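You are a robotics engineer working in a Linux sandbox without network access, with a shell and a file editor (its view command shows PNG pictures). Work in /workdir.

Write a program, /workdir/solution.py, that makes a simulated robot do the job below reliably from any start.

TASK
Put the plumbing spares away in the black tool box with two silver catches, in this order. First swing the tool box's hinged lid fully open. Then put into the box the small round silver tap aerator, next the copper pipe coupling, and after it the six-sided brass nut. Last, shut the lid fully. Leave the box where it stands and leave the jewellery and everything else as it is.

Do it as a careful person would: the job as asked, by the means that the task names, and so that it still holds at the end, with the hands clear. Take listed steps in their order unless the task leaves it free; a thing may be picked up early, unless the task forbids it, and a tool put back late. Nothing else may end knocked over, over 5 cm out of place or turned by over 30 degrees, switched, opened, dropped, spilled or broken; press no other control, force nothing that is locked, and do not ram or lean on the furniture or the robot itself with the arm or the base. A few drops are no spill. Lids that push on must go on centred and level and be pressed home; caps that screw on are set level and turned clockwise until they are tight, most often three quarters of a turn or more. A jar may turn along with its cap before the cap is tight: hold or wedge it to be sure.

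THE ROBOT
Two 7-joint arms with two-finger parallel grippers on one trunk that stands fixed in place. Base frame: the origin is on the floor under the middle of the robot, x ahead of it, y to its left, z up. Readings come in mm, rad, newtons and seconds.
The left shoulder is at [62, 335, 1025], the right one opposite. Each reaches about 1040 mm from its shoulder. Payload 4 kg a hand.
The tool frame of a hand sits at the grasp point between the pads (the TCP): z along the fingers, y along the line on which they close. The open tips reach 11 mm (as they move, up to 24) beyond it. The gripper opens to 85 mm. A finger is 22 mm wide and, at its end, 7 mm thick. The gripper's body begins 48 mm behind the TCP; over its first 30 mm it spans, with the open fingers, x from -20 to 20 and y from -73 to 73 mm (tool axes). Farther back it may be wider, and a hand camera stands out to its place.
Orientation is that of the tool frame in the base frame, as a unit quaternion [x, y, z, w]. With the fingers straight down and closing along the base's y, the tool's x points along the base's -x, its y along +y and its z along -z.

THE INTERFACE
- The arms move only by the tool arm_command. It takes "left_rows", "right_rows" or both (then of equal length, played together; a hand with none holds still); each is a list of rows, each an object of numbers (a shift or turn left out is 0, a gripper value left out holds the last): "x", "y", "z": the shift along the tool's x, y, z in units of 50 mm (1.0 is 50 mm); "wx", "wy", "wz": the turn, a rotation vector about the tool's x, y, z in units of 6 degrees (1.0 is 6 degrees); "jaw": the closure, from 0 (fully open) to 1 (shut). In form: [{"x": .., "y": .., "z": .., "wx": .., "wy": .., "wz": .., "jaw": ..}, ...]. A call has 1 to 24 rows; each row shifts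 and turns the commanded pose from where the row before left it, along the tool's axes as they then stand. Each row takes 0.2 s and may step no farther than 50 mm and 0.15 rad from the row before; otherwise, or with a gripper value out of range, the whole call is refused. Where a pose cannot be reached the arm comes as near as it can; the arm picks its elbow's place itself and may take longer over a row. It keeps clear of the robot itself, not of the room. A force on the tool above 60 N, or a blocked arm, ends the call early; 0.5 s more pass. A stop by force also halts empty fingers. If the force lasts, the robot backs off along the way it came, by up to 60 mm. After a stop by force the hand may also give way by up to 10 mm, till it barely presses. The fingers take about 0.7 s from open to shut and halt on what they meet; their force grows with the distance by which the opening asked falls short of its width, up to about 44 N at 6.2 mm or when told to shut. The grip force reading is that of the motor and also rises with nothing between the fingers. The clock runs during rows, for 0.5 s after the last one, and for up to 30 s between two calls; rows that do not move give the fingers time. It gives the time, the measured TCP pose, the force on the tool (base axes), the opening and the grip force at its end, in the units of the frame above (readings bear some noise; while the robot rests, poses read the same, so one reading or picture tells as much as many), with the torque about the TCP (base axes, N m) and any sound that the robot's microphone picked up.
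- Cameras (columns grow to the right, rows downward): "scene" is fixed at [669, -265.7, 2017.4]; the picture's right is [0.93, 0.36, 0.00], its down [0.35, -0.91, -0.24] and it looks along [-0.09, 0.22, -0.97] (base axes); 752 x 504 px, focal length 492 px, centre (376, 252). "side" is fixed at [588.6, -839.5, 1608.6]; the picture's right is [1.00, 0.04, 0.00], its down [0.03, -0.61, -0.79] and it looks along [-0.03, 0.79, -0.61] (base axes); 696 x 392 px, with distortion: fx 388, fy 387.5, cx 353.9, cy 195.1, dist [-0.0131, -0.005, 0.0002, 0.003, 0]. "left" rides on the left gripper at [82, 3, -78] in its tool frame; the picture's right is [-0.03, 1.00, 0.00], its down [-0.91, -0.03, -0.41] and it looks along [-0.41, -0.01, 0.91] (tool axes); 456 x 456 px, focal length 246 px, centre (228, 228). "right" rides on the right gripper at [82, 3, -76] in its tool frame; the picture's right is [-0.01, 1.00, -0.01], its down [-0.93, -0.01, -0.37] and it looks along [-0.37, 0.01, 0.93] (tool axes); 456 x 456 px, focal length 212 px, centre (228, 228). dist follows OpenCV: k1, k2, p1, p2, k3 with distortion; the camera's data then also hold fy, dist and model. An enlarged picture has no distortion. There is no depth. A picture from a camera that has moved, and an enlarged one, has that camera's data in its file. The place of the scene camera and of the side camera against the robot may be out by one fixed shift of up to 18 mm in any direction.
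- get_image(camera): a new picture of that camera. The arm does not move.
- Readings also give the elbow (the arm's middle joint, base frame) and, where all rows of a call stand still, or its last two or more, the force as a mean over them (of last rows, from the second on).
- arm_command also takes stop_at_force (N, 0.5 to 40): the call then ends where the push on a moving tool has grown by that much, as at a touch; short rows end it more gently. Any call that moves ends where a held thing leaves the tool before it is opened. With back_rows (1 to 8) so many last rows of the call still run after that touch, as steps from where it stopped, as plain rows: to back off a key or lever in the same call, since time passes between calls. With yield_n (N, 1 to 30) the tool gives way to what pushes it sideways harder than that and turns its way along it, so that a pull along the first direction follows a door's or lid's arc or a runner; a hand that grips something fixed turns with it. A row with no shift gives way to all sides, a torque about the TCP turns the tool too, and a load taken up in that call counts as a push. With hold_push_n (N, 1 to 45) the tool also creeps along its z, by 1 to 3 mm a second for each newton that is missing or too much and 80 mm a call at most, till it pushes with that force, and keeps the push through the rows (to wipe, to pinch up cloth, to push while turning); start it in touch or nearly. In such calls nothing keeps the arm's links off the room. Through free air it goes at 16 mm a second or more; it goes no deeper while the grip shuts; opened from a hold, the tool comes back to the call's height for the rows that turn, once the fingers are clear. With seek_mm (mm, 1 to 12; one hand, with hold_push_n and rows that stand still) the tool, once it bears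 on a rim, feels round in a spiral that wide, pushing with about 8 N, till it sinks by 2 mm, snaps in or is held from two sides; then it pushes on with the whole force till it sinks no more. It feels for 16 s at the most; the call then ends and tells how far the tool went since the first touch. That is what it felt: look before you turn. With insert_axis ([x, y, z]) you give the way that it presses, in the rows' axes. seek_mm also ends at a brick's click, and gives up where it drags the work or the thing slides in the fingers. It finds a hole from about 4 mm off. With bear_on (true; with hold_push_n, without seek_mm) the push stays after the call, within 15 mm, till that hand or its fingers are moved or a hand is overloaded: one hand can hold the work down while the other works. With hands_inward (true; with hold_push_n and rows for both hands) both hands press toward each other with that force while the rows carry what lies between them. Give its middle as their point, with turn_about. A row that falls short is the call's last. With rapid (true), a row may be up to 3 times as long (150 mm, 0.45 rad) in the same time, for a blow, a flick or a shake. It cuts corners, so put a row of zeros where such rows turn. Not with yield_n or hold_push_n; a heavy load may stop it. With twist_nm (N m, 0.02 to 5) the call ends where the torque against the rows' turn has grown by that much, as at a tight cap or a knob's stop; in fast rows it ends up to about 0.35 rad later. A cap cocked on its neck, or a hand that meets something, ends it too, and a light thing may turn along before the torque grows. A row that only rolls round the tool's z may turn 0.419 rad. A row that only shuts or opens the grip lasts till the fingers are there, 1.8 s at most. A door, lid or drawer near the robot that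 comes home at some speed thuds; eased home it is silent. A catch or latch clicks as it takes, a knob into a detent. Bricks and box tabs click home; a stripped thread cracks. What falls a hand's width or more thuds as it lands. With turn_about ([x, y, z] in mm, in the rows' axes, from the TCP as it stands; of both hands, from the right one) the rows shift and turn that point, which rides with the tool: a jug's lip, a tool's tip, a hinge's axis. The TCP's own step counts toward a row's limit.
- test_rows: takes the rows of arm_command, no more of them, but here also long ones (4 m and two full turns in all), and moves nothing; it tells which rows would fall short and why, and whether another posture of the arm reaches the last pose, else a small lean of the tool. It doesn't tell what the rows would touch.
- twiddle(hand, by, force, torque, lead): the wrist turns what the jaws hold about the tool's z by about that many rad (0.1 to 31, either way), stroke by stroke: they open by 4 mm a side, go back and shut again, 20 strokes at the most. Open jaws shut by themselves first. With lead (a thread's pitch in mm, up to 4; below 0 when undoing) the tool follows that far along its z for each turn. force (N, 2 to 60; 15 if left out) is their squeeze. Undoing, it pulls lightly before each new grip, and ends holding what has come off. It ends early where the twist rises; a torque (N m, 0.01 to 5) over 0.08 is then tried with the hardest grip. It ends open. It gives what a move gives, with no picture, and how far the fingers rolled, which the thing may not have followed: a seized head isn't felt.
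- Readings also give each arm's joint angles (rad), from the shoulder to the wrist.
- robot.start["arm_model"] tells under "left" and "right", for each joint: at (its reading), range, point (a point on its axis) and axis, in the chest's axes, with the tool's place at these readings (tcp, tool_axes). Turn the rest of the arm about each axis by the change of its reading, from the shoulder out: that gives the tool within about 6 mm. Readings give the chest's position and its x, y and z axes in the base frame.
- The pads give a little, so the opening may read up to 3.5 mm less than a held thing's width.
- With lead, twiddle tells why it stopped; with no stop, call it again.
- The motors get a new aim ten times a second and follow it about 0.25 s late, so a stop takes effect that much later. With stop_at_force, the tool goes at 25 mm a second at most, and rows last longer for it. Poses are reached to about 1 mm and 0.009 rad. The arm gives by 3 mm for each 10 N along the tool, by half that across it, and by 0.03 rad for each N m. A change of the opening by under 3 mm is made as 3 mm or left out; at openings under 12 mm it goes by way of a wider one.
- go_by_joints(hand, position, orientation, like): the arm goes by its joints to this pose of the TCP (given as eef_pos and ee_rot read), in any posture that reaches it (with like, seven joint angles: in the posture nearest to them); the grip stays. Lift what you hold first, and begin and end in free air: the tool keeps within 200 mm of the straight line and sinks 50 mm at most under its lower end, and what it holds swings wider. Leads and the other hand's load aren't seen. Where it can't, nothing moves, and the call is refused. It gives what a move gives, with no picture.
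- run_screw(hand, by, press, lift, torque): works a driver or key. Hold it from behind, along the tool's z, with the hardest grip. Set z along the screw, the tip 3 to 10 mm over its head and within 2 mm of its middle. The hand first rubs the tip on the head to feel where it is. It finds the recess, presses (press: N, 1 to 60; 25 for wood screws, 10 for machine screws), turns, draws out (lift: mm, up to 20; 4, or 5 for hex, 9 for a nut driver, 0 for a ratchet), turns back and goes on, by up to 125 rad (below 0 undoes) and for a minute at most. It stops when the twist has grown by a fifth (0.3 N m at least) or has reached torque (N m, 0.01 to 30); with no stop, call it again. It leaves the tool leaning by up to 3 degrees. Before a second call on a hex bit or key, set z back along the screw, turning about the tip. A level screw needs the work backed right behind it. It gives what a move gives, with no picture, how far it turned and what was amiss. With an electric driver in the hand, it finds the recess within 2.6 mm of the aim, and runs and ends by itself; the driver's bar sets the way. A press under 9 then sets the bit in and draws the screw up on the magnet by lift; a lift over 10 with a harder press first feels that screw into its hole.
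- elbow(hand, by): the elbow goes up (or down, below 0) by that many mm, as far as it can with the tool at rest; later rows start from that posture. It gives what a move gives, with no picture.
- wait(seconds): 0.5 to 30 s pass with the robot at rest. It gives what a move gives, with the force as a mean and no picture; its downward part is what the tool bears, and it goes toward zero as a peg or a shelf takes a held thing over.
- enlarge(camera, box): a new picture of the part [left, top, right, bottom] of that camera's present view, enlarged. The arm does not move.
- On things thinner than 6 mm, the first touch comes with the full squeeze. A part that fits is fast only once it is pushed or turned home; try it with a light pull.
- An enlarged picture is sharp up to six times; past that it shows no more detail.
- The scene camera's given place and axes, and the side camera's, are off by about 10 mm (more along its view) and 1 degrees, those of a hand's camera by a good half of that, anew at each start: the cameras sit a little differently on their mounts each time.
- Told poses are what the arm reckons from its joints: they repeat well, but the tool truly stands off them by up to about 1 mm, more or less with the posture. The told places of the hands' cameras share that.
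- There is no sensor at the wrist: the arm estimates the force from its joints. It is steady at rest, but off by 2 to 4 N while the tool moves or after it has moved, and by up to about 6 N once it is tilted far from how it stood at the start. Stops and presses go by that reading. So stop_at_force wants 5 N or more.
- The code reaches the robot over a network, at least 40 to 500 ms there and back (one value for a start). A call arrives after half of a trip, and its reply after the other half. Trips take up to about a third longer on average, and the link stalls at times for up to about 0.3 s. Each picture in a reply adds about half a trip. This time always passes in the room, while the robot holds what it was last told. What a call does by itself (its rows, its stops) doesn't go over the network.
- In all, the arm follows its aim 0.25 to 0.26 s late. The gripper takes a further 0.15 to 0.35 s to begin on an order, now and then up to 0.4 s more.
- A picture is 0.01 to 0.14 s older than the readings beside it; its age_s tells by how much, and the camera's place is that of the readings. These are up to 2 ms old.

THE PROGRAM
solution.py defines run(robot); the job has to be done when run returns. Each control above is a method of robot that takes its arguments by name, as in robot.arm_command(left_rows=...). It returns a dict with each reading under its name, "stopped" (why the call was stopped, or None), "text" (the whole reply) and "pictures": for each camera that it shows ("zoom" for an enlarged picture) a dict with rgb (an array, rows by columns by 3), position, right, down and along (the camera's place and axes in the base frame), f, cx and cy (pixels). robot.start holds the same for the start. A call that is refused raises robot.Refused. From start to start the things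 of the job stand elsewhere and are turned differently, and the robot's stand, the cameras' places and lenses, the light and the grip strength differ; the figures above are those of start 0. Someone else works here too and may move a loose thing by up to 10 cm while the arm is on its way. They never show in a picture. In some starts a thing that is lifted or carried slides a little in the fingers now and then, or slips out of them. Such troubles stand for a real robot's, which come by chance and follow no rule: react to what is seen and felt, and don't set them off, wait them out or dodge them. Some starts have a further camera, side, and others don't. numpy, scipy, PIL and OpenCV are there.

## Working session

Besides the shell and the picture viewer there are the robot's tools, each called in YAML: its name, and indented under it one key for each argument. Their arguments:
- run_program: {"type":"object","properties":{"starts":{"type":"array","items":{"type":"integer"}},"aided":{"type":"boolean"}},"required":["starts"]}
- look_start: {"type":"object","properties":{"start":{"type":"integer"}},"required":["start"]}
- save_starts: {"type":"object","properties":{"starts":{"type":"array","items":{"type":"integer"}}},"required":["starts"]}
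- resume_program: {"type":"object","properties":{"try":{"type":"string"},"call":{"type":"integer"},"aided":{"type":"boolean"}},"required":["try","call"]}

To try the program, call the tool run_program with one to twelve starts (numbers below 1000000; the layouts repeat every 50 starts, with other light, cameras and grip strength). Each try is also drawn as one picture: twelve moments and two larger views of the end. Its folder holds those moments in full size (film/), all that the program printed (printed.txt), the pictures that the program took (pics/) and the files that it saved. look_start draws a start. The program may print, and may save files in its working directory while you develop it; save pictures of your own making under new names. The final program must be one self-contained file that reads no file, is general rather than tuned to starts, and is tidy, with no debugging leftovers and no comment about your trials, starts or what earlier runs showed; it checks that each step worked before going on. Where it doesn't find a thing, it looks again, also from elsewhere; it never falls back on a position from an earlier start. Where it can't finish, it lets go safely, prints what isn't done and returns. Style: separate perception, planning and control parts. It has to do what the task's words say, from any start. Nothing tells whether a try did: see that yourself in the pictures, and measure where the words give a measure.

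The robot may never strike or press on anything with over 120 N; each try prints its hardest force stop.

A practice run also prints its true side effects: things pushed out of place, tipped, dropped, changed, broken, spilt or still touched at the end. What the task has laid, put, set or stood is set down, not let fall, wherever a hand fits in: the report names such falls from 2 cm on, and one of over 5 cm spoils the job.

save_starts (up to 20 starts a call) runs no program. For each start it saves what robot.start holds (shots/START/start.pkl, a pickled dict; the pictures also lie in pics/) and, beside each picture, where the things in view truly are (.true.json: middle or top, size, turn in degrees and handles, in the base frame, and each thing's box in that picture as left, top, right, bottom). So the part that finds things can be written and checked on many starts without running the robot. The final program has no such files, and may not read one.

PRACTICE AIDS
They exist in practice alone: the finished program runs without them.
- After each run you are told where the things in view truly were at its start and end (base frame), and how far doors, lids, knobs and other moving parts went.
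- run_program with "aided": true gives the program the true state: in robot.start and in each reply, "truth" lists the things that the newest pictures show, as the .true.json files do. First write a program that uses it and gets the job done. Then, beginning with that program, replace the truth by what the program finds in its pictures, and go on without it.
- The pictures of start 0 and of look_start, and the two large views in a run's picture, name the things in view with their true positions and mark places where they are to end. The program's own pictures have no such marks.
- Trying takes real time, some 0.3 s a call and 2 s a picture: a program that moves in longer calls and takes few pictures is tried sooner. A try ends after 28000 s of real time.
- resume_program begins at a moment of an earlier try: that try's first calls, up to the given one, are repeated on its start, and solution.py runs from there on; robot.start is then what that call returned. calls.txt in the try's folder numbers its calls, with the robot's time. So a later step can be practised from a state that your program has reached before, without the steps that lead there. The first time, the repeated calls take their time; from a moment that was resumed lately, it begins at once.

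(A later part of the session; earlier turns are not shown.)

run_program:
  starts: [6,10,1,19]
  aided: true

```text
start 6: the program crashed; ended at 81 s after 29 calls; force stops 0; side effects: none; picture: runs/032_start6/film.png
truly, at the start (base frame, mm): tool box lid middle [703.0, 101.0, 973.0], turned to -0.0 degrees (shut 0.0, open 105.0); scaled tap aerator middle [684.0, -215.0, 816.0], turned 62.0 degrees; copper coupling middle [771.0, -149.0, 816.0], turned 180.0 degrees; brass union nut middle [875.0, -377.0, 813.0], turned 64.0 degrees
truly, at the end (base frame, mm): tool box lid middle [703.0, 101.0, 973.0], turned to -0.0 degrees (shut 0.0, open 105.0); scaled tap aerator middle [684.0, -215.0, 816.0], turned 62.0 degrees; copper coupling middle [771.0, -149.0, 816.0], turned 180.0 degrees; brass union nut middle [875.0, -377.0, 813.0], turned 64.0 degrees; tool box middle [703.0, 102.0, 868.0], turned 4.0 degrees; weekly pill box Monday lid middle [669.0, -328.0, 828.0], turned to -0.0 degrees (shut 0.0, open 110.0); weekly pill box Tuesday lid middle [672.0, -354.0, 828.0], turned to -0.0 degrees (shut 0.0, open 110.0); weekly pill box Wednesday lid middle [675.0, -379.0, 828.0], turned to -0.0 degrees (shut 0.0, open 110.0); weekly pill box Thursday lid middle [678.0, -405.0, 833.0], turned to 13.3 degrees (shut 0.0, open 110.0); weekly pill box middle [679.0, -405.0, 816.0], turned -84.0 degrees; UV steriliser door middle [916.0, -207.0, 893.0], turned to 0.0 degrees (shut 0.0, open 105.0); weekly pill box Friday lid middle [682.0, -431.0, 835.0], turned to 18.4 degrees (shut 0.0, open 110.0); weekly pill box Saturday lid middle [683.0, -457.0, 828.0], turned to -0.0 degrees (shut 0.0, open 110.0); heated roller set lid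 middle [1044.0, 101.0, 917.0], turned to -0.0 degrees (shut 0.0, open 100.0); heated roller set switch middle [969.0, 182.0, 824.0], slid to -0.0 (shut 0.0, open 12.0)
truly, parts that move: tool box lid turns from 0 (shut) to 105 (open) degrees: -0 at the start, -0 to -0 on the way, -0 at the end; wax warmer dial turns from 0 (shut) to 100 (open) degrees: 0 at the start, 0 to 0 on the way, 0 at the end; UV steriliser door turns from 0 (shut) to 105 (open) degrees: 0 at the start, 0 to 0 on the way, 0 at the end; heated roller set lid turns from 0 (shut) to 100 (open) degrees: -0 at the start, -0 to -0 on the way, -0 at the end; heated roller set switch slides from 0 (shut) to 12 (open) mm: -0 at the start, -0 to -0 on the way, -0 at the end; weekly pill box Tuesday lid turns from 0 (shut) to 110 (open) degrees: 16.4 at the start, 16.4 to 16.4 on the way, 16.4 at the end; weekly pill box Monday lid turns from 0 (shut) to 110 (open) degrees: -0 at the start, -0 to -0 on the way, -0 at the end; weekly pill box Friday lid turns from 0 (shut) to 110 (open) degrees: 18.4 at the start, 18.4 to 18.4 on the way, 18.4 at the end
no view left (572, -96, 1180)
no view right (660, -10, 1115)
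no view right (567, 116, 1180)
Traceback (most recent call last):
  File "solution.py", line 796, in run
    ok=w.unlatch(); print('UNLATCH',ok)
  File "solution.py", line 628, in unlatch
    raise Trouble("the hands cannot get at the lid's seam")
<run_path>.Trouble: the hands cannot get at the lid's seam

start 10: the program ran to its end; ended at 192 s after 77 calls; force stops 0; side effects: none; picture: runs/032_start10/film.png
truly, at the start (base frame, mm): tool box lid middle [682.0, 195.0, 976.0], turned to -0.0 degrees (shut 0.0, open 105.0); scaled tap aerator middle [716.0, -56.0, 819.0], turned 157.0 degrees; copper coupling middle [588.0, -35.0, 819.0], turned 39.0 degrees; brass union nut middle [810.0, -275.0, 816.0], turned 106.0 degrees
truly, at the end (base frame, mm): tool box lid middle [675.0, 170.0, 976.0], turned to -0.0 degrees (shut 0.0, open 105.0); scaled tap aerator middle [716.0, -56.0, 819.0], turned 157.0 degrees; copper coupling middle [588.0, -35.0, 819.0], turned 39.0 degrees; brass union nut middle [810.0, -275.0, 816.0], turned 106.0 degrees
truly, parts that move: tool box lid turns from 0 (shut) to 105 (open) degrees: -0 at the start, -0 to 0.8 on the way, -0 at the end; wax warmer dial turns from 0 (shut) to 100 (open) degrees: 0 at the start, 0 to 0 on the way, 0 at the end; heated roller set switch slides from 0 (shut) to 12 (open) mm: -0 at the start, -0 to -0 on the way, -0 at the end; UV steriliser door turns from 0 (shut) to 105 (open) degrees: 0 at the start, 0 to 0 on the way, 0 at the end; weekly pill box Monday lid turns from 0 (shut) to 110 (open) degrees: 13.8 at the start, -0 to 13.8 on the way, 13.8 at the end; heated roller set lid turns from 0 (shut) to 100 (open) degrees: -0 at the start, -0 to -0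 on the way, -0 at the end; weekly pill box Tuesday lid turns from 0 (shut) to 110 (open) degrees: -0 at the start, -0 to 18.3 on the way, -0 at the end; weekly pill box Wednesday lid turns from 0 (shut) to 110 (open) degrees: 16.5 at the start, 16.5 to 19.7 on the way, 16.5 at the end
wedge -0.0 [0. 0. 0.] [211.  65.  -1.] [([-0.0, -0.74, -0.67], (1, -1)), ([0.0, 0.74, -0.67], ())]
-8 -12 0.0 [209.9 h-0.4 P10 z19] [-2.6 h-2.0 P15 z11]
-17 0 0.0 [209.9 h-0.1 P24 z0] [-3.2 h-1.8 P28 z1]
-18 0 0.0 [210.4 h-0.2 P24 z0] [-3.8 h-1.8 P28 z-1]
-18 0 1.0 [210.2 h1.2 P28 z2] [-3.9 h-1.8 P27 z-2]
-18 0 2.0 [210.1 h-0.2 P25 z3] [-3.3 h-1.6 P27 z-2]
-18 0 3.0 [210.3 h1.7 P23 z1] [-3.3 h-1.6 P27 z-2]
-18 0 4.0 [210.2 h-0.3 P26 z1] [-3.4 h-1.6 P27 z-2]
-18 0 5.0 [210.5 h1.3 P28 z2] [-3.4 h-1.6 P27 z-2]
-18 0 6.0 [210.1 h-0.2 P24 z1] [-3.3 h-1.6 P27 z-2]
UNLATCH False
gripped -0.0 [0. 0. 0.] left 22.1 [ 0.   -0.77 -0.64]
swung -0.0 [-14.  -2.   0.] 0.0 [ 0.6 -2.6  1.1] stopped in row 12 (left hand): the held thing left the tool; the commanded pose is now the measured 
free -0.0 [-14.  -2.   0.]
gripped -0.0 [-14.  -2.   0.] right 0.0 [ 0.   -0.77 -0.64]
swung -0.0 [-14.  -2.   0.] 0.0 [-2.69 -0.01  5.67]
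free -0.0 [-26.  -2.   0.]

start 1: the program ran to its end; ended at 186 s after 69 calls; force stops 0; side effects: none; picture: runs/032_start1/film.png
truly, at the start (base frame, mm): tool box lid middle [726.0, -33.0, 982.0], turned to -0.0 degrees (shut 0.0, open 105.0); scaled tap aerator middle [782.0, -435.0, 825.0], turned 42.0 degrees; copper coupling middle [866.0, -148.0, 825.0], turned 2.0 degrees; brass union nut middle [691.0, -268.0, 822.0], turned -123.0 degrees
truly, at the end (base frame, mm): tool box lid middle [734.0, -31.0, 987.0], turned to 2.4 degrees (shut 0.0, open 105.0); scaled tap aerator middle [782.0, -435.0, 825.0], turned 42.0 degrees; copper coupling middle [866.0, -148.0, 825.0], turned 2.0 degrees; brass union nut middle [691.0, -268.0, 822.0], turned -123.0 degrees
truly, parts that move: tool box lid turns from 0 (shut) to 105 (open) degrees: -0 at the start, -0 to 105 on the way, 2.4 at the end; wax warmer dial turns from 0 (shut) to 100 (open) degrees: 0 at the start, 0 to 0 on the way, 0 at the end; heated roller set lid turns from 0 (shut) to 100 (open) degrees: -0 at the start, -0 to -0 on the way, -0 at the end; heated roller set switch slides from 0 (shut) to 12 (open) mm: -0 at the start, -0 to -0 on the way, -0 at the end; UV steriliser door turns from 0 (shut) to 105 (open) degrees: 0 at the start, 0 to 0 on the way, 0 at the end; weekly pill box Monday lid turns from 0 (shut) to 110 (open) degrees: -0 at the start, -0 to -0 on the way, -0 at the end; weekly pill box Monday lid turns from 0 (shut) to 110 (open) degrees: 13.4 at the start, 13.4 to 13.4 on the way, 13.4 at the end; weekly pill box Thursday lid turns from 0 (shut) to 110 (open) degrees: 19.7 at the start, 19.7 to 19.7 on the way, 19.7 at the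 end
wedge -0.0 [0. 0. 0.] [125. 199.  -1.] [([0.15, -0.74, -0.66], ()), ([0.02, 0.74, -0.67], (1,))]
-8 -12 0.0 [198.9 h-1.3 P11 z14] [199.6 h-1.1 P11 z13]
-17 0 0.0 [198.8 h-1.1 P21 z4] [199.3 h-1.1 P21 z-0]
-22 0 0.0 [199.2 h-0.8 P26 z2] [198.5 h-1.2 P26 z-0]
-22 0 1.0 [199.3 h-0.4 P26 z2] [198.9 h0.3 P25 z1]
-22 0 2.0 [199.1 h-0.4 P26 z2] [197.8 h-0.7 P25 z0]
-22 0 3.0 [195.6 h3.9 P20 z6] [194.7 h3.9 P22 z5]
UNLATCH True
clamped 4.7 [2. 0. 0.] [array([ 0.15, -0.97, -0.2 ]), array([ 0.2 ,  0.96, -0.2 ])] 165
swung 103.9 [2. 0. 0.]
free 105.0 [2. 0. 0.]
clamped 103.5 [2. 0. 0.] [array([ 0.15, -0.97, -0.2 ]), array([ 0.2 ,  0.96, -0.2 ])] 165
swung 1.7 [8. 1. 0.]
free 2.4 [8. 1. 0.]

start 19: the program ran to its end; ended at 168 s after 69 calls; force stops 0; side effects: none; picture: runs/032_start19/film.png
truly, at the start (base frame, mm): tool box lid middle [565.0, 339.0, 972.0], turned to -0.0 degrees (shut 0.0, open 105.0); scaled tap aerator middle [721.0, -93.0, 816.0], turned -155.0 degrees; copper coupling middle [671.0, -114.0, 815.0], turned 31.0 degrees; brass union nut middle [667.0, -66.0, 812.0], turned 146.0 degrees
truly, at the end (base frame, mm): tool box lid middle [570.0, 337.0, 973.0], turned to -0.0 degrees (shut 0.0, open 105.0); scaled tap aerator middle [721.0, -93.0, 816.0], turned -155.0 degrees; copper coupling middle [671.0, -114.0, 815.0], turned 31.0 degrees; brass union nut middle [667.0, -66.0, 812.0], turned 146.0 degrees
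truly, parts that move: tool box lid turns from 0 (shut) to 105 (open) degrees: -0 at the start, -0 to 105 on the way, -0 at the end; wax warmer dial turns from 0 (shut) to 100 (open) degrees: 0 at the start, 0 to 0 on the way, 0 at the end; heated roller set switch slides from 0 (shut) to 12 (open) mm: -0 at the start, -0 to -0 on the way, -0 at the end; heated roller set lid turns from 0 (shut) to 100 (open) degrees: -0 at the start, -0 to -0 on the way, -0 at the end; UV steriliser door turns from 0 (shut) to 105 (open) degrees: 0 at the start, 0 to 0 on the way, 0 at the end; weekly pill box Monday lid turns from 0 (shut) to 110 (open) degrees: 21.3 at the start, -0 to 21.3 on the way, 21.3 at the end; weekly pill box Tuesday lid turns from 0 (shut) to 110 (open) degrees: -0 at the start, -0 to -0 on the way, -0 at the end; weekly pill box Wednesday lid turns from 0 (shut) to 110 (open) degrees: -0 at the start, -0 to -0 on the way, -0 at the end
wedge -0.0 [-0.  0.  0.] [174. 199.  -1.] [([0.19, -0.72, -0.67], (-1,)), ([-0.02, 0.75, -0.66], ())]
-8 -12 0.0 [198.3 h-0.7 P10 z16] [198.8 h-0.8 P11 z8]
-17 0 0.0 [197.8 h-0.4 P23 z-0] [198.8 h-0.5 P20 z1]
-21 0 0.0 [196.6 h-0.3 P27 z-2] [199.8 h-0.3 P25 z-0]
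-21 0 1.0 [192.3 h4.9 P19 z3] [195.9 h4.2 P20 z6]
UNLATCH True
clamped 4.6 [ 3. -1.  0.] [array([ 0.41, -0.84, -0.35]), array([-0.26,  0.94, -0.21])] 165
swung 105.0 [ 3. -1.  0.]
free 105.0 [ 1. -1.  0.]
clamped 104.0 [ 2. -1.  0.] [array([ 0.42, -0.88, -0.2 ]), array([-0.26,  0.94, -0.21])] 165
swung 0.0 [ 4. -1.  0.] heard: click
free -0.0 [ 4. -1.  0.]
```

```bash
cd /workdir && ls && ls src dev runs | head -150 && wc -l src/*
```

```text
dev
pics
runs
shots
solution.py
src
start0
view
dev:
base.py
dry.py
dryall.sh
e1.py
e10.py
e11.py
e12.py
e13.py
e14.py
e15.py
e16.py
e17.py
e18.py
e19.py
e2.py
e20.py
e21.py
e3.py
e4.py
e5.py
e6.py
e7.py
e8.py
e9.py
elb.py
lay.py
mk.sh
sheet.py
t.py
tools.py
xbase.py

runs:
003_start2
004_start2
005_start2
006_start2
007_start2
008_start2
009_start2
010_start2
011_start12
011_start18
011_start21
011_start5
012_start6
013_start6
014_start4
015_start6
016_start6
017_start6
018_start6
019_start6
020_start6
021_start6
022_start6
023_start11
024_start11
025_start11
025_start14
025_start24
026_start14
027_start14
028_start14
029_start14
030_start14
030_start2
030_start22
031_start2
031_start22
032_start1
032_start10
032_start19
032_start6

src:
a_geometry.py
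b_things.py
d_kin.py
e_route.py
f_plans.py
g_rig.py
h_job.py
  112 src/a_geometry.py
   38 src/b_things.py
  121 src/d_kin.py
   85 src/e_route.py
  123 src/f_plans.py
   87 src/g_rig.py
  172 src/h_job.py
  738 total
```

```bash
cd /workdir && cat src/a_geometry.py src/b_things.py src/d_kin.py
```

```text
import itertools
import math
from collections import namedtuple

import cv2
import numpy as np
from scipy import ndimage, optimize
from scipy.spatial.transform import Rotation

# ----------------------------------------------------------------------------
# Geometry
# ----------------------------------------------------------------------------

EYE = np.eye(3)
AHEAD, LEFT, UP = EYE
SIDES = ("left", "right")
rad = math.radians


class Trouble(Exception):
    """A step of the job could not be done."""


def unit(v):
    v = np.asarray(v, float)
    return v / math.sqrt(v @ v)


def cross(a, b):
    return np.array([a[1] * b[2] - a[2] * b[1], a[2] * b[0] - a[0] * b[2], a[0] * b[1] - a[1] * b[0]])


def norm(v):
    return float(np.linalg.norm(v))


def turn(vector):
    """Rotation matrix of a rotation vector."""
    return cv2.Rodrigues(np.asarray(vector, float))[0]


def turn_vector(matrix):
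    return cv2.Rodrigues(np.ascontiguousarray(matrix))[0].ravel()


def heading(yaw, dip=0.0):
    """Unit vector with this compass angle that points below the level by dip."""
    return np.array([math.cos(yaw) * math.cos(dip), math.sin(yaw) * math.cos(dip), -math.sin(dip)])


def axes_zx(z, x):
    """Axes with this z, and x as near as can be to the one given."""
    z = unit(z)
    x = unit(x - z * (x @ z))
    return np.column_stack([x, cross(z, x), z])


def axes_zy(z, y):
    return axes_zx(z, cross(y, z))


class Pose(namedtuple("Pose", "p R")):
    """A place in mm and a matrix whose columns are the axes."""

    def world(self, local):
        return np.asarray(local) @ self.R.T + self.p

    def local(self, world):
        return (np.asarray(world) - self.p) @ self.R

    def shifted(self, by):
        return Pose(self.p + by, self.R)

    def turned(self, vector, about):
        T = turn(vector)
        return Pose(about + T @ (self.p - about), T @ self.R)

    def then(self, other):
        return Pose(self.world(other.p), self.R @ other.R)

    def inverse(self):
        return Pose(-self.p @ self.R, self.R.T)


def placing(local, world, R):
    """The pose with axes R that has its point `local` at `world`."""
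    return Pose(world - R @ np.asarray(local, float), R)


def sample(corners, mm=40.0, angle=0.13):
    """Poses along straight legs through the corners, without the first corner."""
    poses = []
    for a, b in zip(corners, corners[1:]):
        swing = turn_vector(a.R.T @ b.R)
        n = max(1, math.ceil(max(norm(b.p - a.p) / mm, norm(swing) / angle) - 1e-6))
        poses += [Pose(a.p + (b.p - a.p) * i / n, a.R @ turn(swing * i / n)) for i in range(1, n)] + [b]
    return poses


class Block(namedtuple("Block", "name pose half")):
    """A cuboid: its middle, its axes and its half sizes."""

    def distance(self, points):
        d = np.abs(self.pose.local(points)) - self.half
        return np.linalg.norm(np.maximum(d, 0), axis=-1) + np.minimum(d.max(axis=-1), 0)


def block(name, pose, low, high):
    low, high = np.array(low, float), np.array(high, float)
    return Block(name, Pose(pose.world((low + high) / 2), pose.R), (high - low) / 2)


# ----------------------------------------------------------------------------
# The things of the job
# ----------------------------------------------------------------------------


class ToolBox:
    """The tool box. Its origin is the middle of the hinge, x points to the catches, y runs along the hinge."""

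    HINGE_HEIGHT = 124.0
    REAR, FRONT, END = 2.0, 211.0, 199.0
    MIDDLE = (REAR + FRONT) / 2
    SEAM, LID_TOP = -1.0, 54.0
    HANDLE_TOP, HANDLE_WIDTH, HANDLE_END = 73.0, 22.5, 83.0
    WALL, FLOOR = 14.0, 4.0
    AJAR, OPEN = rad(2.3), rad(105)

    def __init__(self, x, y, yaw, worktop):
        self.centre, self.yaw, self.worktop = np.array([x, y]), yaw, worktop
        self.front, self.along = heading(yaw), heading(yaw + math.pi / 2)
        hinge = np.array([x, y, worktop + self.HINGE_HEIGHT]) - self.front * self.MIDDLE
        self.pose = Pose(hinge, np.column_stack([self.front, self.along, UP]))

    def lid(self, angle):
        return self.pose.turned(-self.along * angle, self.pose.p)

    def blocks(self, angle):
        rear, front, end, foot, wall = self.REAR, self.FRONT, self.END, -self.HINGE_HEIGHT, self.WALL
        lid, grip = self.lid(angle), self.HANDLE_WIDTH / 2
        return [block("box", self.pose, (rear, -end, foot), (rear + wall, end, 0)),
                block("box", self.pose, (front - wall, -end, foot), (front, end, 0)),
                block("box", self.pose, (rear, -end, foot), (front, wall - end, 0)),
                block("box", self.pose, (rear, end - wall, foot), (front, end, 0)),
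                block("lid", lid, (rear, 1 - end, 0), (front, end - 1, self.LID_TOP)),
                block("lid", lid, (front, -35, 0), (front + 6, 35, 10)),
                block("handle", lid, (self.MIDDLE - grip, -self.HANDLE_END, self.LID_TOP),
                      (self.MIDDLE + grip, self.HANDLE_END, self.HANDLE_TOP))]


# ----------------------------------------------------------------------------
# Planning: the arms
# ----------------------------------------------------------------------------

WRIST_TO_TCP = 309.5
FINGER_HALF_WIDTH = 11.0
FINGER_THICKNESS = 7.0
FULL_OPENING = 85.0
JOINT_MARGIN = np.array([0.1, 0.1, 0.1, 0.12, 0.1, 0.04, 0.1])


def tip_reach(opening):
    """How far the finger tips stand beyond the TCP."""
    return float(np.interp(opening, [0, 20, 40, 60, 75, 85], [24.2, 24.0, 22.6, 19.2, 15.0, 11.0]))


def hand_balls(opening):
    """Balls (x, y, z, radius in tool axes) that fill the hand, its camera and the wrist."""
    tip, inner = tip_reach(opening), opening / 2
    knuckle = np.array([np.interp(opening, [0, 43, 85], [52, 58, 63]), np.interp(opening, [0, 85], [-62, -72])])
    root = np.array([inner + 18, tip - 50])
    balls = []
    for s in (-1, 1):
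        balls += [(x, s * (inner + 3.5), tip - back, 4) for x in (-7.5, 0, 7.5) for back in (3.5, 11, 19, 27, 35)]
        for t in np.linspace(0, 1, 5):
            y, z = root + t * (knuckle - root)
            balls += [(x, s * y, z, 11) for x in (-9, 9)]
        balls += [(0, s * 14, -68, 21), (0, s * 42, -84, 22), (60, s * 22, -170, 28)]
    balls += [(0, 0, -100, 38), (0, 0, -130, 40), (86, 0, -104, 26), (60, 0, -128, 16), (-38, 0, -105, 25)]
    balls += [(0, 0, z, 48) for z in (-175, -210, -245, -280, -310)]
    return np.array(balls, float)


class Chain:
    """Kinematics of one arm."""

    def __init__(self, model, chest):
        self.at = np.array(model["at"])
        self.low, self.high = np.array(model["range"]).T
        self.points = chest.world(np.array(model["point"]))
        self.axes = np.array([unit(a) for a in model["axis"]]) @ chest.R.T
        tool = np.array(model["tool_axes"])
        self.tool = chest.then(Pose(np.array(model["tcp"]), axes_zx(tool[2], tool[0])))
        self.shoulder = np.array([*self.points[0, :2], self.points[1, 2]])
        self.upper = norm(self.points[3] - self.points[1])
        self.fore = norm(self.points[5] - self.points[3])
        shoulder_axis = self.forward(np.zeros(7))[2][1]
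        self.facing = math.atan2(-shoulder_axis[0], shoulder_axis[1])

    def forward(self, q):
        """The tool's pose, and a point on each joint's axis and its direction."""
        R, t = EYE, np.zeros(3)
        points, axes = np.empty((7, 3)), np.empty((7, 3))
        for i, vector in enumerate(self.axes * (q - self.at)[:, None]):
            points[i] = R @ self.points[i] + t
            axes[i] = R @ self.axes[i]
            R = R @ cv2.Rodrigues(vector)[0]
            t = points[i] - R @ self.points[i]
        return Pose(R @ self.tool.p + t, R @ self.tool.R), points, axes

    def solve(self, goal, q, rounds=8):
        """The posture next to q that gives the goal, as the arm itself would pick it, or None."""
        for _ in range(rounds):
            pose, points, axes = self.forward(q)
            error = np.concatenate([(goal.p - pose.p) / 300, turn_vector(goal.R @ pose.R.T)])
            if np.abs(error).max() < 2e-3:
                return q
            J = np.vstack([cross(axes.T, (pose.p - points).T) / 300, axes.T])
            step = J.T @ np.linalg.solve(J @ J.T + 2e-4 * np.eye(6), error)
            q = q + step / max(1.0, np.abs(step).max() / 0.4)
        return None

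    def slack(self, q):
        """How far the joints are from the ends of their useful range."""
        return float((np.minimum(q - self.low, self.high - q) - JOINT_MARGIN).min())

    def stretch(self, goal):
        """Distance from the shoulder to the wrist, as a share of the greatest."""
        return norm(goal.p - goal.R[:, 2] * WRIST_TO_TCP - self.shoulder) / (self.upper + self.fore)

    def postures(self, goal):
        """The postures with the elbow straight up that give the goal."""
        span = goal.p - goal.R[:, 2] * WRIST_TO_TCP - self.shoulder
        bend = (span @ span - self.upper ** 2 - self.fore ** 2) / (2 * self.upper * self.fore)
        if not -0.8 < bend < 0.99:
            return []
        q = np.zeros(7)
        q[0] = self.facing - math.atan2(span[1], span[0])
        q[3] = math.acos(bend)
        q[1] = math.atan2(norm(span[:2]), span[2]) - math.atan2(self.fore * math.sin(q[3]), self.upper + self.fore * bend)
        straight, _, axes = self.forward(q)
        basis = axes_zy(axes[4], axes[5])
        W = basis.T @ goal.R @ straight.R.T @ basis
        found = []
        for s in (1, -1):
            q[4:] = math.atan2(s * W[1, 2], s * W[0, 2]), s * math.acos(np.clip(W[2, 2], -1, 1)), math.atan2(s * W[2, 1], -s * W[2, 0])
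            exact = self.solve(goal, q.copy()) if self.slack(q) > -0.1 else None
            if exact is not None and self.slack(exact) > 0:
                found.append(exact)
        return found

    def follow(self, poses, q):
        """The postures that the arm goes through along these poses, or None if it cannot."""
        least = min(0.0, self.slack(q)) - 1e-3
        postures = []
        for pose in poses:
            after = self.solve(pose, q)
            if after is None or self.slack(after) < least or np.abs(after - q).max() > 0.9:
                return None
            q = after
            postures.append(q)
        return postures

    def balls(self, q, hand):
        """Balls in the base frame that fill the hand and then the arm."""
        pose, points, _ = self.forward(q)
        t = np.linspace(0.125, 1, 8)[:, None]
        links = np.vstack([points[5] + t * (points[3] - points[5]), points[3] + t * (points[1] - points[3])])
        return np.column_stack([np.vstack([pose.world(hand[:, :3]), links]), np.r_[hand[:, 3], np.full(16, 54.0)]])
```

```bash
cd /workdir && cat src/e_route.py src/f_plans.py src/g_rig.py
```

```text
class Room:
    """What an arm has to keep clear of: cuboids, and the balls of the other arm."""

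    def __init__(self, blocks, other=None):
        self.blocks, self.other = list(blocks), other
        self.R = np.array([b.pose.R for b in self.blocks])
        self.p = np.array([b.pose.p @ b.pose.R for b in self.blocks])[:, None]
        self.half = np.array([b.half for b in self.blocks])[:, None]

    def without(self, *names):
        return Room([b for b in self.blocks if b.name not in names], self.other)

    def plus(self, blocks):
        return Room(self.blocks + list(blocks), self.other)

    def clearance(self, balls):
        d = np.abs(balls[:, :3] @ self.R - self.p) - self.half
        outside = np.maximum(d, 0)
        gaps = np.sqrt((outside * outside).sum(axis=2)) + np.minimum(d.max(axis=2), 0)
        least = (gaps - balls[:, 3]).min()
        if self.other is not None:
            mine, other = balls[balls[:, 3] > 5], self.other[self.other[:, 3] > 5]
            apart = np.linalg.norm(mine[:, None, :3] - other[:, :3], axis=2) - mine[:, 3:] - other[:, 3]
            least = min(least, apart.min() - 25)
        return float(least)


class Router:
    """Finds ways through free air for one arm."""

    def __init__(self, chain, hand, room, margin=25.0):
        self.chain, self.hand, self.room, self.margin = chain, hand, room, margin

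    def clearance(self, q):
        return self.room.clearance(self.chain.balls(q, self.hand))

    def route(self, q, start, goal, accept=lambda q: True):
        """Poses that lead to the goal and end in a posture that `accept` takes, or None."""
        for corners in self._candidates(q, start, goal):
            poses = sample(corners)
            postures = self.chain.follow(poses, q)
            if postures and self._is_free([q] + postures) and accept(postures[-1]):
                return poses
        return None

    def _is_free(self, postures):
        first, last = self.clearance(postures[0]), self.clearance(postures[-1])
        for i, (a, b) in enumerate(zip(postures, postures[1:])):
            wanted = min(self.margin, first - 1 + 2 * i, last - 1 + 2 * (len(postures) - 2 - i))
            if self.clearance(b) < wanted or self.clearance((a + b) / 2) < wanted:
                return False
        return last > 0

    def _by_joints(self, postures):
        poses = []
        for a, b in zip(postures, postures[1:]):
            n = max(1, math.ceil(np.abs(b - a).max() / 0.02))
            poses += [self.chain.forward(a + (b - a) * i / n)[0] for i in range(n)]
        kept = poses[:1]
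        for pose, after in zip(poses[1:], poses[2:]):
            if norm(after.p - kept[-1].p) > 39 or norm(turn_vector(kept[-1].R.T @ after.R)) > 0.125:
                kept.append(pose)
        return kept[1:]

    def _candidates(self, q, start, goal):
        lifts = [(0, 0), (0, 80), (80, 0), (80, 80), (0, 180), (180, 0), (180, 180), (0, 300), (300, 0), (300, 300)]
        ends = []
        for up_start, up_goal in lifts:
            head = [start, start.shifted(UP * up_start)][:2 if up_start else 1]
            tail = [goal.shifted(UP * up_goal), goal][0 if up_goal else 1:]
            raised = self.chain.follow([start] + sample(head), q)
            if raised:
                yield head + tail
                for posture in sorted(self.chain.postures(tail[0]), key=lambda p: norm(p - q)):
                    ends.append((head, raised[-1], posture, tail))
                    yield head + self._by_joints([raised[-1], posture]) + tail
        chance = np.random.default_rng(0)
        for i in range(80 if ends else 0):
            head, a, b, tail = ends[i % len(ends)]
            drawn_in = np.array([0, -chance.uniform(0.1, 0.9), 0, chance.uniform(-0.1, 0.7), 0, 0, 0])
            vias = [p + drawn_in + chance.normal(size=7) * [0.25, 0.05, 0, 0.1, 0.3, 0.25, 0.1] for p in (a, b)]
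            vias = [np.clip(p, self.chain.low + 0.3, self.chain.high - 0.3) for p in vias]
            yield head + self._by_joints([a, *vias, b]) + tail


# ----------------------------------------------------------------------------
# Planning: the steps of the job
# ----------------------------------------------------------------------------


class Stroke(namedtuple("Stroke", "steps balls margin")):
    """Close work for one hand: poses, each with the room to keep clear of there (or None)."""

    @property
    def start(self):
        return self.steps[0][0]

    def works_from(self, chain, q):
        postures = chain.follow([pose for pose, _ in self.steps], q)
        return postures is not None and all(
            room is None or room.clearance(chain.balls(posture, self.balls)) >= self.margin
            for posture, (_, room) in zip(postures, self.steps))

    def feasible(self, chain):
        return (all(chain.stretch(pose) < 0.985 for pose, _ in self.steps)
                and any(self.works_from(chain, q) for q in chain.postures(self.start)))


class Fingertip:
    """The shut fingers, held so that an edge or a corner of their tip meets an upright wall."""

    def __init__(self, normal, dip, skew):
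        self.normal, self.square = normal, skew == 0
        self.R = axes_zx(-normal * math.cos(dip) - UP * math.sin(dip), UP) @ turn([skew, 0, 0])
        towards = np.sign(np.round(-normal @ self.R, 2))
        self.point = np.array([FINGER_HALF_WIDTH * towards[0], FINGER_THICKNESS * towards[1], tip_reach(0)])

    def at(self, spot, off=0.0, up=0.0, roll=0.0):
        spot = spot + self.normal * off + UP * up
        return placing(self.point, spot, self.R).turned(self.normal * roll, spot)


def behind_the_fingers(opening):
    balls = hand_balls(opening)
    return balls[balls[:, 3] > 5]


BLADE_ROLL = 0.45


def wedge_strokes(chain, room, spot, normal, pries):
    """Ways to set the finger tips into the seam at this spot, each with the rolls that it allows, the best first."""
    balls = behind_the_fingers(0)
    choices = itertools.product((42, 47, 36, 52), range(-60, 61, 10))
    for dip, skew in sorted(choices, key=lambda c: abs(c[0] - 42) + 2 * abs(c[1])):
        tip = Fingertip(normal, rad(dip), rad(skew))
        steps = [(tip.at(spot, 30, 30), room), (tip.at(spot, 8, 14), room), (tip.at(spot, 0, -6), room), (tip.at(spot, -28), None)]
        for rolls in ((1, -1), (1,), (-1,)) if tip.square and pries else ((),):
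            more = [step for k in rolls for step in (
                (tip.at(spot, -28, 0, k * BLADE_ROLL), None), (tip.at(spot, 0, 0, k * BLADE_ROLL), room), (tip.at(spot), None))]
            stroke = Stroke(steps + more, balls, 3.0)
            if stroke.feasible(chain):
                yield stroke, (tip, rolls)
                break


def seam_stations(box):
    """Pairs of opposite spots on the seam as {side: (spot, outward normal, whether the lid parts there)}."""
    def by_side(a, b):
        return dict(zip(SIDES, (a, b) if a[1] @ LEFT > 0 else (b, a)))

    near = -np.sign(box.along @ AHEAD)
    ends = [by_side(*[(box.pose.world([out, e * box.END, box.SEAM]), e * box.along, True) for e in (1, -1)])
            for out in (174, 150, 125, 100)]
    faces = [by_side((box.pose.world([box.FRONT, near * s, box.SEAM]), box.front, True),
                     (box.pose.world([box.REAR, near * s, box.SEAM]), -box.front, False)) for s in (65, 160)]
    return ends + faces if abs(box.along @ LEFT) > 0.7 else faces + ends


def lid_spot(box, end, out, angle):
    """A point on the lid's end wall, so far out from the hinge."""
    return box.lid(angle).world([out, end * (box.END - 3), 19])


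def clamp_strokes(chain, room, box, end, out, angles):
    """Ways for a finger tip on this end of the lid to go with it through the angles, the best first."""
    rooms = [room.plus(box.blocks(angle)) for angle in angles]
    choices = itertools.product(range(12, 60, 9), range(-60, 61, 10))
    for dip, skew in sorted(choices, key=lambda c: -math.cos(rad(c[0])) * math.cos(rad(c[1]))):
        tip = Fingertip(end * box.along, rad(dip), rad(skew))
        spots = [lid_spot(box, end, out, angle) for angle in angles]
        steps = [(tip.at(spots[0], 30), rooms[0])]
        for spot, around in zip(spots, rooms):
            steps += [(tip.at(spot), around), (tip.at(spot, -18), None)]
        stroke = Stroke(steps + [(tip.at(spots[-1], 30), rooms[-1])], behind_the_fingers(0), 3.0)
        if stroke.feasible(chain):
            yield stroke, tip


HANDLE_OPENING = 42.0


def handle_strokes(chain, room, box, angles):
    """Ways to take the carrying handle and go with it through the angles; gives the grip in the lid's frame."""
    rooms = [room.plus(box.blocks(angle)).without("handle") for angle in angles]
    for lean, end in itertools.product((50, 42, 58, 34, 65, 25), (1, -1)):
        R = axes_zx(np.array([0, -end * math.sin(rad(lean)), -math.cos(rad(lean))]), UP)
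        low_edge = (-FINGER_HALF_WIDTH, 0, tip_reach(box.HANDLE_WIDTH))
        grip = placing(low_edge, np.array([box.MIDDLE, end * 35, box.LID_TOP + 3.5]), R)
        away = grip.shifted(UP * 45)
        steps = [(box.lid(angles[0]).then(away), rooms[0])]
        steps += [(box.lid(angle).then(grip), around) for angle, around in zip(angles, rooms)]
        stroke = Stroke(steps + [(box.lid(angles[-1]).then(away), rooms[-1])], behind_the_fingers(HANDLE_OPENING), 3.0)
        if stroke.feasible(chain):
            yield stroke, grip


def camera_goal(mount, place, target, roll):
    """The tool's pose that has the camera at `place` looking at `target`, the picture's top toward `roll`."""
    view = axes_zy(np.asarray(target, float) - place, -heading(roll))
    return Pose(np.asarray(place, float), view).then(mount.inverse())


def rest_pose(side):
    s = 1 if side == "left" else -1
    return Pose(np.array([300.0, s * 560, 1270]), axes_zx(heading(s * 0.7, rad(60)), UP))


# ----------------------------------------------------------------------------
# Control: the robot
# ----------------------------------------------------------------------------

ROWS_PER_CALL = 24


class Hand:
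    """One arm with its latest readings and the pose that it was last told."""

    def __init__(self, side, start):
        self.side = side
        chest = Pose(np.array(start["chest position"], float), np.array(start["chest axes"], float).T)
        self.chain = Chain(start["arm_model"][side], chest)
        self.read(start)
        self.aim = self.pose

    def read(self, reply):
        def value(name):
            return np.array(reply[f"{self.side}_{name}"], float)

        self.pose = Pose(value("eef_pos"), Rotation.from_quat(value("ee_rot")).as_matrix())
        self.q = value("joint angles")
        self.force = value("mean force" if f"{self.side}_mean force" in reply else "ft_force")
        self.moment = value("moment")
        self.opening = float(value("gripper_width"))


class Rig:
    """Plays poses on the two arms."""

    def __init__(self, robot):
        self.robot = robot
        self.hands = {side: Hand(side, robot.start) for side in SIDES}
        self.text = ""

    def other(self, hand):
        return self.hands[SIDES[hand.side == "left"]]

    def take(self, reply):
        """Reads a reply; tells whether the call ran through as it was asked."""
        for hand in self.hands.values():
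            hand.read(reply)
        self.text = reply["text"]
        for hand in self.hands.values():
            if reply["stopped"] or f"{hand.side} hand out of reach" in self.text:
                hand.aim = hand.pose
        return not reply["stopped"] and "out of reach" not in self.text

    def play(self, paths, settle=0, **options):
        """Plays one row for each pose of each hand's path, and `settle` still rows after them."""
        count = max(map(len, paths.values())) + settle
        for first in range(0, count, ROWS_PER_CALL):
            rows = {}
            for hand, poses in paths.items():
                rows[f"{hand.side}_rows"] = [
                    self._row(hand, poses[min(i, len(poses) - 1)]) for i in range(first, min(count, first + ROWS_PER_CALL))]
            if not self.take(self.robot.arm_command(**rows, **options)):
                return False
        return True

    def move(self, hand, *corners, mm=40.0, angle=0.13, **options):
        return self.play({hand: sample([hand.aim, *corners], mm, angle)}, **options)

    def move_together(self, goals, mm=10.0, angle=0.03, **options):
        n = max(len(sample([hand.aim, goal], mm, angle)) for hand, goal in goals.items())
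        paths = {}
        for hand, goal in goals.items():
            swing = turn_vector(hand.aim.R.T @ goal.R)
            paths[hand] = [Pose(hand.aim.p + (goal.p - hand.aim.p) * i / n, hand.aim.R @ turn(swing * i / n)) for i in range(1, n + 1)]
        return self.play(paths, **options)

    def set_opening(self, opening, *hands):
        row = {"jaw": float(np.clip(1 - opening / FULL_OPENING, 0, 1))}
        self.take(self.robot.arm_command(**{f"{hand.side}_rows": [row, {"x": 0.0}, {"x": 0.0}] for hand in hands}))

    def wait(self, seconds=0.5):
        self.take(self.robot.wait(seconds=seconds))

    @staticmethod
    def _row(hand, pose):
        shift = hand.aim.local(pose.p) / 50
        swing = turn_vector(hand.aim.R.T @ pose.R) / rad(6)
        hand.aim = pose
        return dict(zip(("x", "y", "z", "wx", "wy", "wz"), map(float, [*shift, *swing])))
```

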